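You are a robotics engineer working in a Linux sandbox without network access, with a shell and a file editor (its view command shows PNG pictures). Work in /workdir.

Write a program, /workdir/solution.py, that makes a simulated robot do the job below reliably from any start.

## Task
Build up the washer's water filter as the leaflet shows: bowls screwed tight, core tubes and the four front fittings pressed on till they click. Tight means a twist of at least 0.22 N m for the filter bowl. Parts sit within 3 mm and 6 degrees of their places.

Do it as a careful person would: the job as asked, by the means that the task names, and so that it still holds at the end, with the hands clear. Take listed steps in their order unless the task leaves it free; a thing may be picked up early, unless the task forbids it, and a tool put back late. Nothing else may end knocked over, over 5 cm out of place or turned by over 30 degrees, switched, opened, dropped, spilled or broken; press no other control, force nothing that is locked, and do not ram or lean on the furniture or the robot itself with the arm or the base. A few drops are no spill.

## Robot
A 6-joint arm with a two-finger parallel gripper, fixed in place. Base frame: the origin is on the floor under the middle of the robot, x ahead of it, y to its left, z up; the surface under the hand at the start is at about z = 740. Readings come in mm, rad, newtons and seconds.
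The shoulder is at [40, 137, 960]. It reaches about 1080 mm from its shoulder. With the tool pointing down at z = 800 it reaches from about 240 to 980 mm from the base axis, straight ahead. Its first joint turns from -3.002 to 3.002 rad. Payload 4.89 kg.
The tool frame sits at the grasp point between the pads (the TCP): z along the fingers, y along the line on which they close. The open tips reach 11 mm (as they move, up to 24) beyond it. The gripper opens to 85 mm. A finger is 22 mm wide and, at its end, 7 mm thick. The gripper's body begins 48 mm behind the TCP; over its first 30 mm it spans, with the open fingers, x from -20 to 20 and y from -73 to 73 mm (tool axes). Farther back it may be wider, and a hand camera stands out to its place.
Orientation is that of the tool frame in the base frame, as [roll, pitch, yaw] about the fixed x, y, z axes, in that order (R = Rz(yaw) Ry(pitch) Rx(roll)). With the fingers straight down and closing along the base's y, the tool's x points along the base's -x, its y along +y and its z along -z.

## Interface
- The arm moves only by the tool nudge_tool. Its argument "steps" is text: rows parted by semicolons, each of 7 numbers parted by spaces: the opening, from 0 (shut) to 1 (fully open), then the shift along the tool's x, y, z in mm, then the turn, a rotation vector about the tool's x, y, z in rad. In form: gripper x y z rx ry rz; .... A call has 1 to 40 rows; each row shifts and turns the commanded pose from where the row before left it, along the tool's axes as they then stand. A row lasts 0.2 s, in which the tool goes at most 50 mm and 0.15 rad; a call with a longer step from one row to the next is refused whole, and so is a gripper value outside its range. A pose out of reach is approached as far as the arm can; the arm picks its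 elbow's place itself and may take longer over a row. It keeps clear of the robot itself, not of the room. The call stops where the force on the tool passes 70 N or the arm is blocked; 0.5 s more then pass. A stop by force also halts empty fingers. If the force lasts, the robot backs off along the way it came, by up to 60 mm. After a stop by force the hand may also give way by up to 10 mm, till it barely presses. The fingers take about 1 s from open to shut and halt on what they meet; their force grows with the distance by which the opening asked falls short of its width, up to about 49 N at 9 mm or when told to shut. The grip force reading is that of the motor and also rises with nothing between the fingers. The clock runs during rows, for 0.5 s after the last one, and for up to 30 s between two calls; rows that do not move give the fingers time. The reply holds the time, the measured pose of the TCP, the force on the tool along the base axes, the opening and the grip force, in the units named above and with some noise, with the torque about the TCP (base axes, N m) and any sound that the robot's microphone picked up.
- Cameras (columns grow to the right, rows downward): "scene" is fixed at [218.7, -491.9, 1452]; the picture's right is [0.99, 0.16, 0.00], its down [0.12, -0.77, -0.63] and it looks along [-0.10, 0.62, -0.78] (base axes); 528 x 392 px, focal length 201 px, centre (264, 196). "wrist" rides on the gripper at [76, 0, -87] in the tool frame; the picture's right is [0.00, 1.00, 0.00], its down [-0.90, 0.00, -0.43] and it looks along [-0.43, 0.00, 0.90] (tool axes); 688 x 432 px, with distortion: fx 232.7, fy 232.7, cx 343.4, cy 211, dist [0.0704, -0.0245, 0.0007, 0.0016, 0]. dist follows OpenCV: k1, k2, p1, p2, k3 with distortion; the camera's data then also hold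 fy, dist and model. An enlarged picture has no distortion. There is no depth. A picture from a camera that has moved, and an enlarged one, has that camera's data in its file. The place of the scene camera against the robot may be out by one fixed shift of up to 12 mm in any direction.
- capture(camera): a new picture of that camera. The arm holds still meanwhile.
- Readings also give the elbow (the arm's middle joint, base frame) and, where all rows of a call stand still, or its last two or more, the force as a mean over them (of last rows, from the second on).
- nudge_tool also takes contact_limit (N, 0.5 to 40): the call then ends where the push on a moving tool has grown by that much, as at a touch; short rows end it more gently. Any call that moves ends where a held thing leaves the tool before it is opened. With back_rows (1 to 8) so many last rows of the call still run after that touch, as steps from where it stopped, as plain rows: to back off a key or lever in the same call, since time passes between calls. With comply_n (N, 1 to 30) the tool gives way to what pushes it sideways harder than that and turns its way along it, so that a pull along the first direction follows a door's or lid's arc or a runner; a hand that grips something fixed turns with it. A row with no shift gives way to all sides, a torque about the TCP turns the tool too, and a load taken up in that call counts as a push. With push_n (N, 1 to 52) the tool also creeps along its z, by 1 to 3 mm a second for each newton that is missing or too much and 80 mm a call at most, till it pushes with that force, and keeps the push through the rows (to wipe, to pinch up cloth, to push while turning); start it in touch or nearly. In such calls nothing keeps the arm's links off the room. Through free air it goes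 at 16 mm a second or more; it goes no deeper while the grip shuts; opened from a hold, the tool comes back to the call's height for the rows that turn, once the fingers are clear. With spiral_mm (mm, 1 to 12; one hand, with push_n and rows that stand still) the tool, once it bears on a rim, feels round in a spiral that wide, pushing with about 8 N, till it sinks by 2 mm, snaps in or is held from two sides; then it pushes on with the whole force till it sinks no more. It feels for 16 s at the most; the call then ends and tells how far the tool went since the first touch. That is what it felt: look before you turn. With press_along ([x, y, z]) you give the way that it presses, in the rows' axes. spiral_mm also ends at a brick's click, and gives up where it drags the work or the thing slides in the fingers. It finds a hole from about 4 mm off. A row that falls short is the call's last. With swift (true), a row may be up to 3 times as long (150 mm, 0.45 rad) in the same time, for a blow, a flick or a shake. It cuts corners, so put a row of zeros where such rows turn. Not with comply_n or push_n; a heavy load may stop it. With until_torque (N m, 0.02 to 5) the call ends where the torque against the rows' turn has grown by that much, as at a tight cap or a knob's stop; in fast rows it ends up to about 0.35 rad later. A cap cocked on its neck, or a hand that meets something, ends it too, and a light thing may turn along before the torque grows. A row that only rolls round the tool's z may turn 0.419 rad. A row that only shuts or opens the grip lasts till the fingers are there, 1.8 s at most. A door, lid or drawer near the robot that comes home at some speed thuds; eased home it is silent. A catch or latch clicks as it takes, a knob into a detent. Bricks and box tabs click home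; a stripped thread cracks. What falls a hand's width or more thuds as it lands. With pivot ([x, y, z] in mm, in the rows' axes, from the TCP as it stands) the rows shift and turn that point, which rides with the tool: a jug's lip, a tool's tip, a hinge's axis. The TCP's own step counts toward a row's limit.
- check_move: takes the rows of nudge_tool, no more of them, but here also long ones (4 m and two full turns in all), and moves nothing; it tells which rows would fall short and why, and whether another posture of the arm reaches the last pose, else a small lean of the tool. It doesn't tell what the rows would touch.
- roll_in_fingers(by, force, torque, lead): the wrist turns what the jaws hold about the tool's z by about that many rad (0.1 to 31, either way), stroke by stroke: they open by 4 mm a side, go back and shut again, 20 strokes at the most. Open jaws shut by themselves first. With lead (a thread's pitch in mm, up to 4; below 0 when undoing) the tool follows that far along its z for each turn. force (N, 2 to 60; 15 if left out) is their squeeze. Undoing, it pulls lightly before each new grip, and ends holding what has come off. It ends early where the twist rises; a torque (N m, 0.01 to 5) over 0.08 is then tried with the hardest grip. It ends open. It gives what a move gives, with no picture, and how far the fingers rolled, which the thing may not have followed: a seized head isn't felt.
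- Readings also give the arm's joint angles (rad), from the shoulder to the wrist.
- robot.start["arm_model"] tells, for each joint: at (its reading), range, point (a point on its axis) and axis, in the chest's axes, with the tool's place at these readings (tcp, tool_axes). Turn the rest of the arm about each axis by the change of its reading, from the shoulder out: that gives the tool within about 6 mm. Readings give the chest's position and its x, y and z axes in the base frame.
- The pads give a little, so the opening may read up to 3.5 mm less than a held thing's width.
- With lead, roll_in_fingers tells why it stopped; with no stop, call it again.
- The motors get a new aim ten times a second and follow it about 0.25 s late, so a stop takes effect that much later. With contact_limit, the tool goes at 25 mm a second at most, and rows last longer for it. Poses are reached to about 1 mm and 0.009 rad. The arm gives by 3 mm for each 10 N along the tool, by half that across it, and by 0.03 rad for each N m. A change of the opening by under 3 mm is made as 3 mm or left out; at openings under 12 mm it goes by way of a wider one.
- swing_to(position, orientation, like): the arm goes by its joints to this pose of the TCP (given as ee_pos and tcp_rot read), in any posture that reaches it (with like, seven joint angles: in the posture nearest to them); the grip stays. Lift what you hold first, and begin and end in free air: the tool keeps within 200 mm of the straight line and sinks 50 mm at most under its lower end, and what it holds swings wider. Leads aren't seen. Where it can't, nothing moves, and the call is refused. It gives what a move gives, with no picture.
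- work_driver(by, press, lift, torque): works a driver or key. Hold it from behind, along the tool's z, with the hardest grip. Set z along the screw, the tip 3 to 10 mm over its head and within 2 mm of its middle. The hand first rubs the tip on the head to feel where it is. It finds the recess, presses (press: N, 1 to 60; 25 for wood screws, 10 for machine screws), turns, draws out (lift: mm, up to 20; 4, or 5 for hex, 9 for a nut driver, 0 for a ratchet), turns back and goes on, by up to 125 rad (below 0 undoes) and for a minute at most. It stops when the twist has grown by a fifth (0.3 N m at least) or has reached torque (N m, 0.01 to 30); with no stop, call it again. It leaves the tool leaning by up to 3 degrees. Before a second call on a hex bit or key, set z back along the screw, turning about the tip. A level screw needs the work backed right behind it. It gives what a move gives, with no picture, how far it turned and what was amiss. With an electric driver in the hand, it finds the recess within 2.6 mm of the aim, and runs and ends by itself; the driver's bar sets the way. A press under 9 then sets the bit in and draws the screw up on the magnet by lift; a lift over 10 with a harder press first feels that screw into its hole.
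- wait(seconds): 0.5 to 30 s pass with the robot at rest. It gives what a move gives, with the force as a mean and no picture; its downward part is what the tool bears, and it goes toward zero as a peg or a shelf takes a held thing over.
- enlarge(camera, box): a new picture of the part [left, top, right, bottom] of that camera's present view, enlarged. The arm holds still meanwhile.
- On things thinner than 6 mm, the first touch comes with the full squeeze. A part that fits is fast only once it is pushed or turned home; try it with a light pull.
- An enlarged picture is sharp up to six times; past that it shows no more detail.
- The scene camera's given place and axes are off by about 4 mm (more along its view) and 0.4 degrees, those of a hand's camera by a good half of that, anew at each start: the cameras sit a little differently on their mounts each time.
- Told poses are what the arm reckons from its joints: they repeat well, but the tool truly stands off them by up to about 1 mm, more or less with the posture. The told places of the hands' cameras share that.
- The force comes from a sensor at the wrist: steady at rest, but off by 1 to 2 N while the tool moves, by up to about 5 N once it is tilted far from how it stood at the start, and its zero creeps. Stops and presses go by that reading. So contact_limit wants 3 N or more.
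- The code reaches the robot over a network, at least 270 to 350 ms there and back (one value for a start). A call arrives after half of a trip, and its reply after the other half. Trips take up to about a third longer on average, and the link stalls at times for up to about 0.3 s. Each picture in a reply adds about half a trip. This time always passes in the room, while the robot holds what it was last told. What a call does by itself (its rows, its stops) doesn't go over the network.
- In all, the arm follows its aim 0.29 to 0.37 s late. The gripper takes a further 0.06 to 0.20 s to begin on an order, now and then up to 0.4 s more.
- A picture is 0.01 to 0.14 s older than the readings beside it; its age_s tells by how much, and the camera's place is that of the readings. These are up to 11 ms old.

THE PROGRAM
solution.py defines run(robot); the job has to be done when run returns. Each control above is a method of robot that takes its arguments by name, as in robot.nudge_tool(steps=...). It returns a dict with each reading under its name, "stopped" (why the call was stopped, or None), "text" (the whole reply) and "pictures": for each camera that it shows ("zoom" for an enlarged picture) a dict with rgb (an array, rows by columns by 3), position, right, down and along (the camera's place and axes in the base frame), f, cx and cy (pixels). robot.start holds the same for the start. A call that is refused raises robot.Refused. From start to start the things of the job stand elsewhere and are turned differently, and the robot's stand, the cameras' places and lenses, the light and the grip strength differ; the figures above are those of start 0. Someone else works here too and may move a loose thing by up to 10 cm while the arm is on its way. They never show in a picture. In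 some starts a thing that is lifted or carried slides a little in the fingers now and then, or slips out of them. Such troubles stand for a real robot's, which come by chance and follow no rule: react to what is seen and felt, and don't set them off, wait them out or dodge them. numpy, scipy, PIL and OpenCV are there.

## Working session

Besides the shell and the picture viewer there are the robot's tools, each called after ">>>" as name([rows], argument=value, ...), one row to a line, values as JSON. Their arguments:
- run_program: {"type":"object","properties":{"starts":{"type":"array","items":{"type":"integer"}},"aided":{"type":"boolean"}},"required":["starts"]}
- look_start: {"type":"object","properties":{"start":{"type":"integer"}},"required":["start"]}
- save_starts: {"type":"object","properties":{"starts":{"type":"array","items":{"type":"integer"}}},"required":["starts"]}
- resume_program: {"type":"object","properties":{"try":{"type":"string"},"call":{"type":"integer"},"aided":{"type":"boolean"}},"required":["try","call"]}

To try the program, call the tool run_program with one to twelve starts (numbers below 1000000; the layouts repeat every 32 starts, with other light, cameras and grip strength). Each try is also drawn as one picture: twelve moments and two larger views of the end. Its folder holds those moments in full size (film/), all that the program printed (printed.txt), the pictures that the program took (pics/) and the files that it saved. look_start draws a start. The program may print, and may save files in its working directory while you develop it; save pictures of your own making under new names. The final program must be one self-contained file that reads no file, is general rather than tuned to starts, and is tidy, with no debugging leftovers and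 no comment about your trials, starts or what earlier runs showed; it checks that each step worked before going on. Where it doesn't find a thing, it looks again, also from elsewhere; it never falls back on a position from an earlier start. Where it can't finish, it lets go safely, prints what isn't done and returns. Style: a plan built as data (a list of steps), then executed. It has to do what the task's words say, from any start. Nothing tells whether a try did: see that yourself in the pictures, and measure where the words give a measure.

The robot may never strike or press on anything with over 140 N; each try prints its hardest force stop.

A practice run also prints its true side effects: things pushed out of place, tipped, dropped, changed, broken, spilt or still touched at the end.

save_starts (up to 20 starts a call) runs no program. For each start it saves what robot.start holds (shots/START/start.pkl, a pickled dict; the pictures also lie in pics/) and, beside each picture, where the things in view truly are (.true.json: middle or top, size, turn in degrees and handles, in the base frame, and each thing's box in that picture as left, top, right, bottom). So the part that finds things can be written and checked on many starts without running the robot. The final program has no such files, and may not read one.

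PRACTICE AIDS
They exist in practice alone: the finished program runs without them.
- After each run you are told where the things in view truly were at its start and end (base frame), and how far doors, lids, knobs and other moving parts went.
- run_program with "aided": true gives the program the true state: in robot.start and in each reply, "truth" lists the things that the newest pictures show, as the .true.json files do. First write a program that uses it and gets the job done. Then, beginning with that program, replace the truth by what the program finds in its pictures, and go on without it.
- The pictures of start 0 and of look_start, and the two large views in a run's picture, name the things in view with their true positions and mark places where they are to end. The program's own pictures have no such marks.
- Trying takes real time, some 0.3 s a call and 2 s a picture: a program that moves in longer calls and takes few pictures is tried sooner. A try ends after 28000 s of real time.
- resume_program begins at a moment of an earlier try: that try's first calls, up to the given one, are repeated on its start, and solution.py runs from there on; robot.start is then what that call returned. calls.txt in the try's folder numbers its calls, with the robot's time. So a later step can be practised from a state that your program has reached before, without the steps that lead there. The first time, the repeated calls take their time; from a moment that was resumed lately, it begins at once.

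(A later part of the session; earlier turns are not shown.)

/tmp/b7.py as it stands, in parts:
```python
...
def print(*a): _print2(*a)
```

```bash
cd /workdir; python - <<'E'
import re,difflib
def calls(d):
    R=[l.split() for l in open(d+'/calls.txt')]; t=[0]+[float(r[1]) for r in R]
    return [(int(r[0]),r[3][:4],round(b-a,1)) for r,a,b in zip(R,t,t[1:])]
A,B=calls('runs/059_start2030'),calls('runs/061_start2030')
who={int(m[1]):m[2] for l in open('runs/061_start2030/log.txt') if (m:=re.match(r'#(\d+) \d+s (\S+)',l))}
def segs(C):
    S=[[]]
    for c in C:
        if c[1]=='enla': S.append([])
        else: S[-1].append(c)
    return S
SA,SB=segs(A),segs(B); print(len(SA),len(SB),B[0])
for a,b in zip(SA,SB):
    if len(a)!=len(b) or any(abs(x[2]-y[2])>0.55 for x,y in zip(a,b)):
        print('A',a[0][0] if a else '',[x[2] for x in a]); print('  B',[f"{who.get(x[0],'')[:5]}:{x[2]}" for x in b])
E
```

```text
171 173 (1, 'nudg', 2.0)
A 51 [24.7]
  B ['trave:26.8']
A 69 [1.4, 1.2, 2.2, 1.2, 1.1, 1.4, 1.3, 1.8, 1.7, 4.9, 1.9, 2.0]
  B ['centr:1.4', 'centr:1.1', 'lower:2.1', 'grip<:1.3', 'faste:1.4', 'trave:1.7', 'trave:1.8', 'lower:4.8', 'push_:2.0', 'trave:2.0']
A 102 [1.4, 2.5, 1.2, 1.1, 1.4, 1.3, 1.8, 1.8, 4.7, 2.0, 1.9]
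  B ['centr:1.4', 'centr:1.2', 'lower:1.8', 'grip<:1.3', 'faste:1.4', 'trave:1.8', 'trave:1.7', 'lower:4.9', 'push_:1.9', 'trave:2.2']
A 162 [2.9, 2.5, 1.2, 2.1, 1.4, 1.3, 1.3, 1.4, 1.3, 1.4, 2.1, 1.8]
  B ['centr:2.8', 'centr:1.1', 'lower:2.3', 'lower:1.2', 'lower:2.1', 'press:1.4', 'press:1.4', 'press:1.4', 'press:1.3', 'let_g:1.4', 'grip<:1.3', 'faste:2.2', 'trave:1.7']
A 189 [2.8, 1.1, 2.4, 1.2, 1.8, 1.3, 1.3, 1.4, 1.3, 1.4, 1.4, 1.3, 1.5, 1.8, 2.1, 1.8]
  B ['centr:2.8', 'centr:1.2', 'lower:2.2', 'lower:1.6', 'lower:1.1', 'lower:1.7', 'press:1.4', 'press:1.3', 'press:1.4', 'press:1.3', 'press:1.4', 'press:1.3', 'press:1.4', 'let_g:1.5', 'grip<:1.4', 'faste:2.2', 'trave:1.8']
A 214 [1.3, 1.6, 1.8, 4.5, 1.6]
  B ['close:1.4', 'grip<:1.5', 'take<:1.7', 'trave:4.8']
A 221 [2.6, 2.3, 1.2, 2.2, 1.4, 1.3, 1.3, 1.4, 1.3, 1.4, 1.5, 1.6, 2.1, 1.8]
  B ['centr:2.8', 'centr:1.2', 'lower:2.3', 'lower:1.6', 'bring:1.8']
A 237 [4.3]
  B ['centr:1.8', 'centr:1.1', 'lower:2.2', 'lower:1.1', 'lower:1.8', 'press:1.3', 'press:1.4', 'press:1.4', 'press:1.3', 'press:1.4', 'press:1.4', 'let_g:1.5', 'grip<:1.6', 'faste:2.1', 'trave:1.8']
A 239 [3.4]
  B []
A 241 [1.3, 3.7]
  B ['trave:4.4']
A 244 [1.4, 1.7, 1.8, 4.9]
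  B ['hover:3.4']
A  []
  B ['close:1.3', 'close:3.8']
A 250 [2.6, 1.1, 2.3, 4.6, 2.2, 1.4, 1.3, 1.2, 1.3, 2.0, 1.7]
  B ['close:1.4', 'grip<:1.7', 'take<:1.7', 'trave:5.0']
A 263 [4.7]
  B ['centr:2.6', 'centr:1.2', 'lower:2.5', 'lower:4.6', 'lower:2.2', 'press:1.3', 'press:1.4', 'let_g:1.1', 'grip<:1.6', 'faste:1.9', 'trave:1.8']
A 265 [3.0]
  B []
A 267 [1.4, 3.7]
  B ['trave:4.7']
A 270 [1.3, 1.7, 1.8, 4.8]
  B ['hover:3.1']
A  []
  B ['close:1.3', 'close:3.8']
A 276 [2.6, 2.3, 4.6, 2.3, 1.4, 1.3, 1.2, 1.3, 2.0, 1.7]
  B ['close:1.3', 'grip<:1.8', 'take<:1.7', 'trave:4.8', 'trave:1.6']
A 288 [4.5]
  B ['centr:2.9', 'centr:1.1', 'lower:2.5', 'lower:4.6', 'lower:2.3', 'press:1.3', 'press:1.3', 'let_g:1.2', 'grip<:1.3', 'faste:2.0', 'trave:1.8']
A 290 [3.0]
  B []
A 292 [1.4, 3.7]
  B ['trave:4.5']
A 295 [1.3, 1.8, 1.7, 4.9]
  B ['hover:3.0']
A  []
  B ['close:1.3', 'close:3.7']
A 301 [2.6, 1.1, 2.4, 4.5, 2.2, 1.3, 1.4, 1.1, 1.6, 1.9, 1.8]
  B ['close:1.3', 'grip<:1.8', 'take<:1.7', 'trave:4.8']
A 314 [4.1]
  B ['centr:2.6', 'lower:2.3', 'lower:4.6', 'lower:2.4', 'press:1.3', 'press:1.3', 'press:1.4', 'let_g:1.4', 'grip<:1.5', 'faste:2.0', 'trave:1.7']
A 316 [5.6]
  B []
A 318 [1.3, 2.6]
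  B ['trave:4.1']
A 321 [1.4, 1.5, 1.8, 5.0]
  B ['hover:5.6']
A  []
  B ['close:1.3', 'close:2.5']
A 327 [2.6, 1.2, 2.3, 2.3, 1.4, 1.3, 1.2, 1.5, 1.6, 1.7]
  B ['close:1.3', 'grip<:1.7', 'take<:1.8', 'trave:5.0']
A 339 [4.5]
  B ['centr:2.7', 'centr:1.1', 'lower:2.5', 'lower:1.2', 'lower:2.4', 'press:1.3', 'press:1.4', 'let_g:1.3', 'grip<:1.6', 'faste:1.5', 'trave:1.8', 'trave:1.6']
A 341 [3.1]
  B []
A 343 [1.3, 2.5]
  B ['trave:4.5']
A 346 [1.4, 1.5, 1.7, 4.8]
  B ['hover:3.2']
A  []
  B ['close:1.3', 'close:2.6']
A 352 [2.6, 2.4, 1.1, 2.5, 1.3, 1.4, 1.1, 1.4, 1.5, 1.8]
  B ['close:1.3', 'grip<:1.8', 'take<:1.7', 'trave:4.8']
A 364 [4.3]
  B ['centr:2.8', 'centr:1.2', 'lower:2.3', 'lower:1.2', 'lower:2.5', 'press:1.3', 'press:1.4', 'let_g:1.1', 'grip<:1.4', 'faste:1.5', 'trave:1.8']
A 366 [3.0]
  B []
A 368 [1.3, 2.6]
  B ['trave:4.3']
A 371 [1.3, 1.8, 1.7, 4.7, 1.5]
  B ['hover:3.0']
A  []
  B ['close:1.3', 'close:2.6']
A 378 [2.8, 1.1, 2.4, 1.1, 2.3, 1.4, 1.3, 1.2, 1.3, 1.6, 1.8]
  B ['close:1.3', 'grip<:1.8', 'take<:1.7', 'trave:4.6']
A 391 [5.1, 1.6]
  B ['centr:2.6', 'centr:1.2', 'lower:2.3', 'lower:1.2', 'lower:2.6', 'press:1.3', 'press:1.3', 'let_g:1.3', 'grip<:1.3', 'faste:1.6', 'trave:1.8']
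A 394 [3.1]
  B []
A 396 [1.3, 3.6]
  B ['trave:5.1']
A 399 [1.3, 2.6, 1.7, 6.0]
  B ['hover:3.1']
A  []
  B ['close:1.3', 'close:3.6']
A 405 [2.6, 1.1, 2.3, 4.2, 2.1, 1.6, 60.3, 1.6, 6.9, 2.4, 8.9, 8.9, 1.1, 1.4, 14.0, 2.0, 5.4]
  B ['close:1.3', 'grip<:2.6', 'take<:1.7', 'trave:6.0']
A 424 [5.4, 1.5]
  B ['centr:2.6', 'centr:1.1', 'lower:2.4', 'lower:4.1', 'lower:2.2', 'grip<:1.6', 'roll<:60.6', 'grip<:1.5', 'screw:7.0', 'grip<:2.2', 'screw:8.9', 'screw:9.1', 'screw:1.2', 'grip<:1.3', 'roll<:13.9', 'faste:1.9', 'trave:5.5']
A 427 [3.0]
  B []
A 429 [1.4, 3.5]
  B ['trave:5.3']
A 432 [1.4, 2.1, 1.8, 4.8, 4.7, 1.3, 1.9, 1.9, 2.0]
  B ['hover:3.0']
A 442 [3.4]
  B ['close:1.4', 'close:3.5']
A 444 [1.3, 3.5]
  B ['close:1.4', 'grip<:2.1', 'take<:1.8', 'trave:4.7', 'lower:5.0', 'grip<:1.5', 'put_d:2.0', 'trave:1.9', 'trave:1.9']
A 447 [1.3, 2.4, 1.8, 5.8]
  B ['hover:3.4']
A  []
  B ['close:1.4', 'close:3.5']
A 453 [2.6, 2.6, 4.1, 3.0, 2.0, 59.1, 1.6, 6.9, 2.4, 9.0, 8.9, 1.1, 1.5, 13.6, 1.9, 5.4]
  B ['close:1.4', 'grip<:2.4', 'take<:1.7', 'trave:5.8']
A 471 [5.5]
  B ['centr:2.6', 'centr:1.2', 'lower:2.6', 'lower:4.1', 'lower:3.1', 'grip<:1.6', 'roll<:58.9', 'grip<:1.3', 'screw:7.0', 'grip<:2.1', 'screw:9.0', 'screw:8.7', 'screw:1.2', 'grip<:1.3', 'roll<:13.6', 'faste:2.0', 'trave:5.2']
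A 473 [3.0]
  B []
A 475 [1.4, 3.5]
  B ['trave:5.6']
A 478 [1.4, 1.7, 1.8, 3.9, 4.9, 1.4, 1.9, 1.7, 2.0]
  B ['hover:3.0']
A 488 [3.0]
  B ['close:1.3', 'close:3.6']
A 490 [1.3, 3.6]
  B ['close:1.3', 'grip<:2.4', 'take<:1.8', 'trave:4.0', 'trave:1.5', 'lower:5.0', 'grip<:1.4', 'put_d:1.9', 'trave:1.7', 'trave:2.0']
A 493 [1.3, 2.4, 1.7, 6.7]
  B ['hover:3.0']
A  []
  B ['close:1.3', 'close:3.5']
A 499 [2.8, 2.5, 4.2, 2.2, 1.3, 59.7, 1.6, 7.1, 2.2, 9.0, 8.8, 1.1, 1.6, 13.3, 1.9, 5.2]
  B ['close:1.3', 'grip<:2.4', 'take<:1.7', 'trave:6.6']
A 517 [6.0]
  B ['centr:2.8', 'centr:1.1', 'lower:2.4', 'lower:4.2', 'lower:2.4', 'grip<:1.3', 'roll<:59.5', 'grip<:1.5', 'screw:7.2', 'grip<:2.1', 'screw:9.0', 'screw:8.8', 'screw:1.1', 'grip<:1.6', 'roll<:13.5', 'faste:2.0', 'trave:5.2']
A 519 [3.0]
  B []
A 521 [1.3, 2.7]
  B ['trave:6.0', 'trave:1.6']
A 524 [1.4, 1.7, 1.8, 6.6]
  B ['hover:2.9']
A  []
  B ['close:1.3', 'close:2.7']
A 530 [2.6, 2.4, 1.1, 2.1, 1.4, 1.3, 1.4, 1.3, 1.4, 1.3, 1.3, 1.6, 1.3, 1.8, 2.4]
  B ['close:1.4', 'grip<:1.7', 'take<:1.8', 'trave:6.6']
A 547 [2.1, 5.1]
  B ['centr:2.8', 'centr:1.2', 'lower:2.5', 'lower:1.2', 'lower:1.9', 'press:1.3', 'press:1.4', 'press:1.3', 'press:1.3', 'press:1.4', 'press:1.3', 'press:1.4', 'let_g:1.5', 'grip<:1.4', 'faste:1.7', 'trave:2.4']
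A 550 [3.4]
  B []
A 552 [1.4, 2.7]
  B ['trave:2.1', 'trave:5.2']
A 555 [1.3, 2.2, 1.7, 6.2]
  B ['hover:3.4']
A  []
  B ['close:1.4', 'close:2.7']
A 561 [2.8, 1.2, 2.3, 1.2, 2.1, 1.3, 1.4, 1.3, 1.4, 1.3, 1.4, 1.3, 1.8, 2.4]
  B ['close:1.3', 'grip<:2.2', 'take<:1.8', 'trave:6.2']
A 577 [2.1, 5.3]
  B ['centr:2.8', 'centr:1.1', 'lower:2.4', 'lower:1.1', 'lower:1.8', 'press:1.3', 'press:1.3', 'press:1.4', 'press:1.3', 'press:1.4', 'let_g:1.5', 'grip<:1.6', 'faste:1.7', 'trave:2.5']
A 580 [3.0]
  B []
A 582 [1.4, 4.3]
  B ['trave:2.1', 'trave:5.4', 'trave:1.5']
A 585 [1.4, 1.7, 1.8, 6.5]
  B ['hover:3.0']
A  []
  B ['close:1.3', 'close:4.4']
A 591 [2.8, 1.1, 2.5, 1.4, 1.1, 2.0, 1.4, 1.3, 1.4, 1.3, 1.4, 1.3, 1.6, 2.3, 2.4]
  B ['close:1.3', 'grip<:1.8', 'take<:1.7', 'trave:6.4']
A 608 [2.1, 5.6]
  B ['centr:2.6', 'centr:1.2', 'lower:2.3', 'lower:1.4', 'lower:1.3', 'lower:1.7', 'press:1.3', 'press:1.4', 'press:1.3', 'press:1.3', 'press:1.4', 'let_g:1.3', 'grip<:2.0', 'faste:2.4', 'trave:2.4']
A 611 [3.0]
  B []
A 613 [1.3, 4.3]
  B ['trave:2.1', 'trave:5.5']
A 616 [1.4, 1.7, 1.8, 6.4]
  B ['hover:2.9']
A  []
  B ['close:1.4', 'close:4.3']
A 622 [2.6, 1.1, 2.6, 1.2, 1.9, 1.3, 1.3, 1.4, 1.4, 1.3, 1.4, 1.7, 2.4, 2.4]
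  B ['close:1.3', 'grip<:1.8', 'take<:1.7', 'trave:6.5']
A 638 [2.0, 1.5, 4.4]
  B ['centr:2.6', 'lower:2.4', 'lower:1.1', 'lower:2.1', 'press:1.4', 'press:1.4', 'press:1.3', 'press:1.4', 'press:1.3', 'let_g:1.4', 'grip<:1.3', 'faste:2.3', 'trave:2.5']
```

```bash
cd /workdir; cmp solution.py runs/059_start2047/solution.py && echo "identical to the tested file"; python -c "import solution" && echo imports; grep -n -E "open\(|pickle|truth|imread|imwrite|\.load\(|TODO|debug" solution.py; grep -n "print(" solution.py; grep -n "^import\|^from" solution.py; awk 'length>100' solution.py | wc -l
```

```text
identical to the tested file
imports
1761:                print(f'{step}: not home yet')
1763:                print(f'{step}: {trouble}')
1795:                print(f'clearing the hand: {trouble}')
1827:        print(trouble)
1829:    print('not done: ' + '; '.join(map(str, left)) if left else 'the filter is built up')
5:import re
6:from dataclasses import dataclass, field
7:from functools import cached_property
8:from itertools import product
10:import cv2
11:import numpy as np
12:from scipy.ndimage import gaussian_filter, maximum_filter
13:from scipy.spatial import ConvexHull
14:from scipy.spatial.transform import Rotation
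0
```

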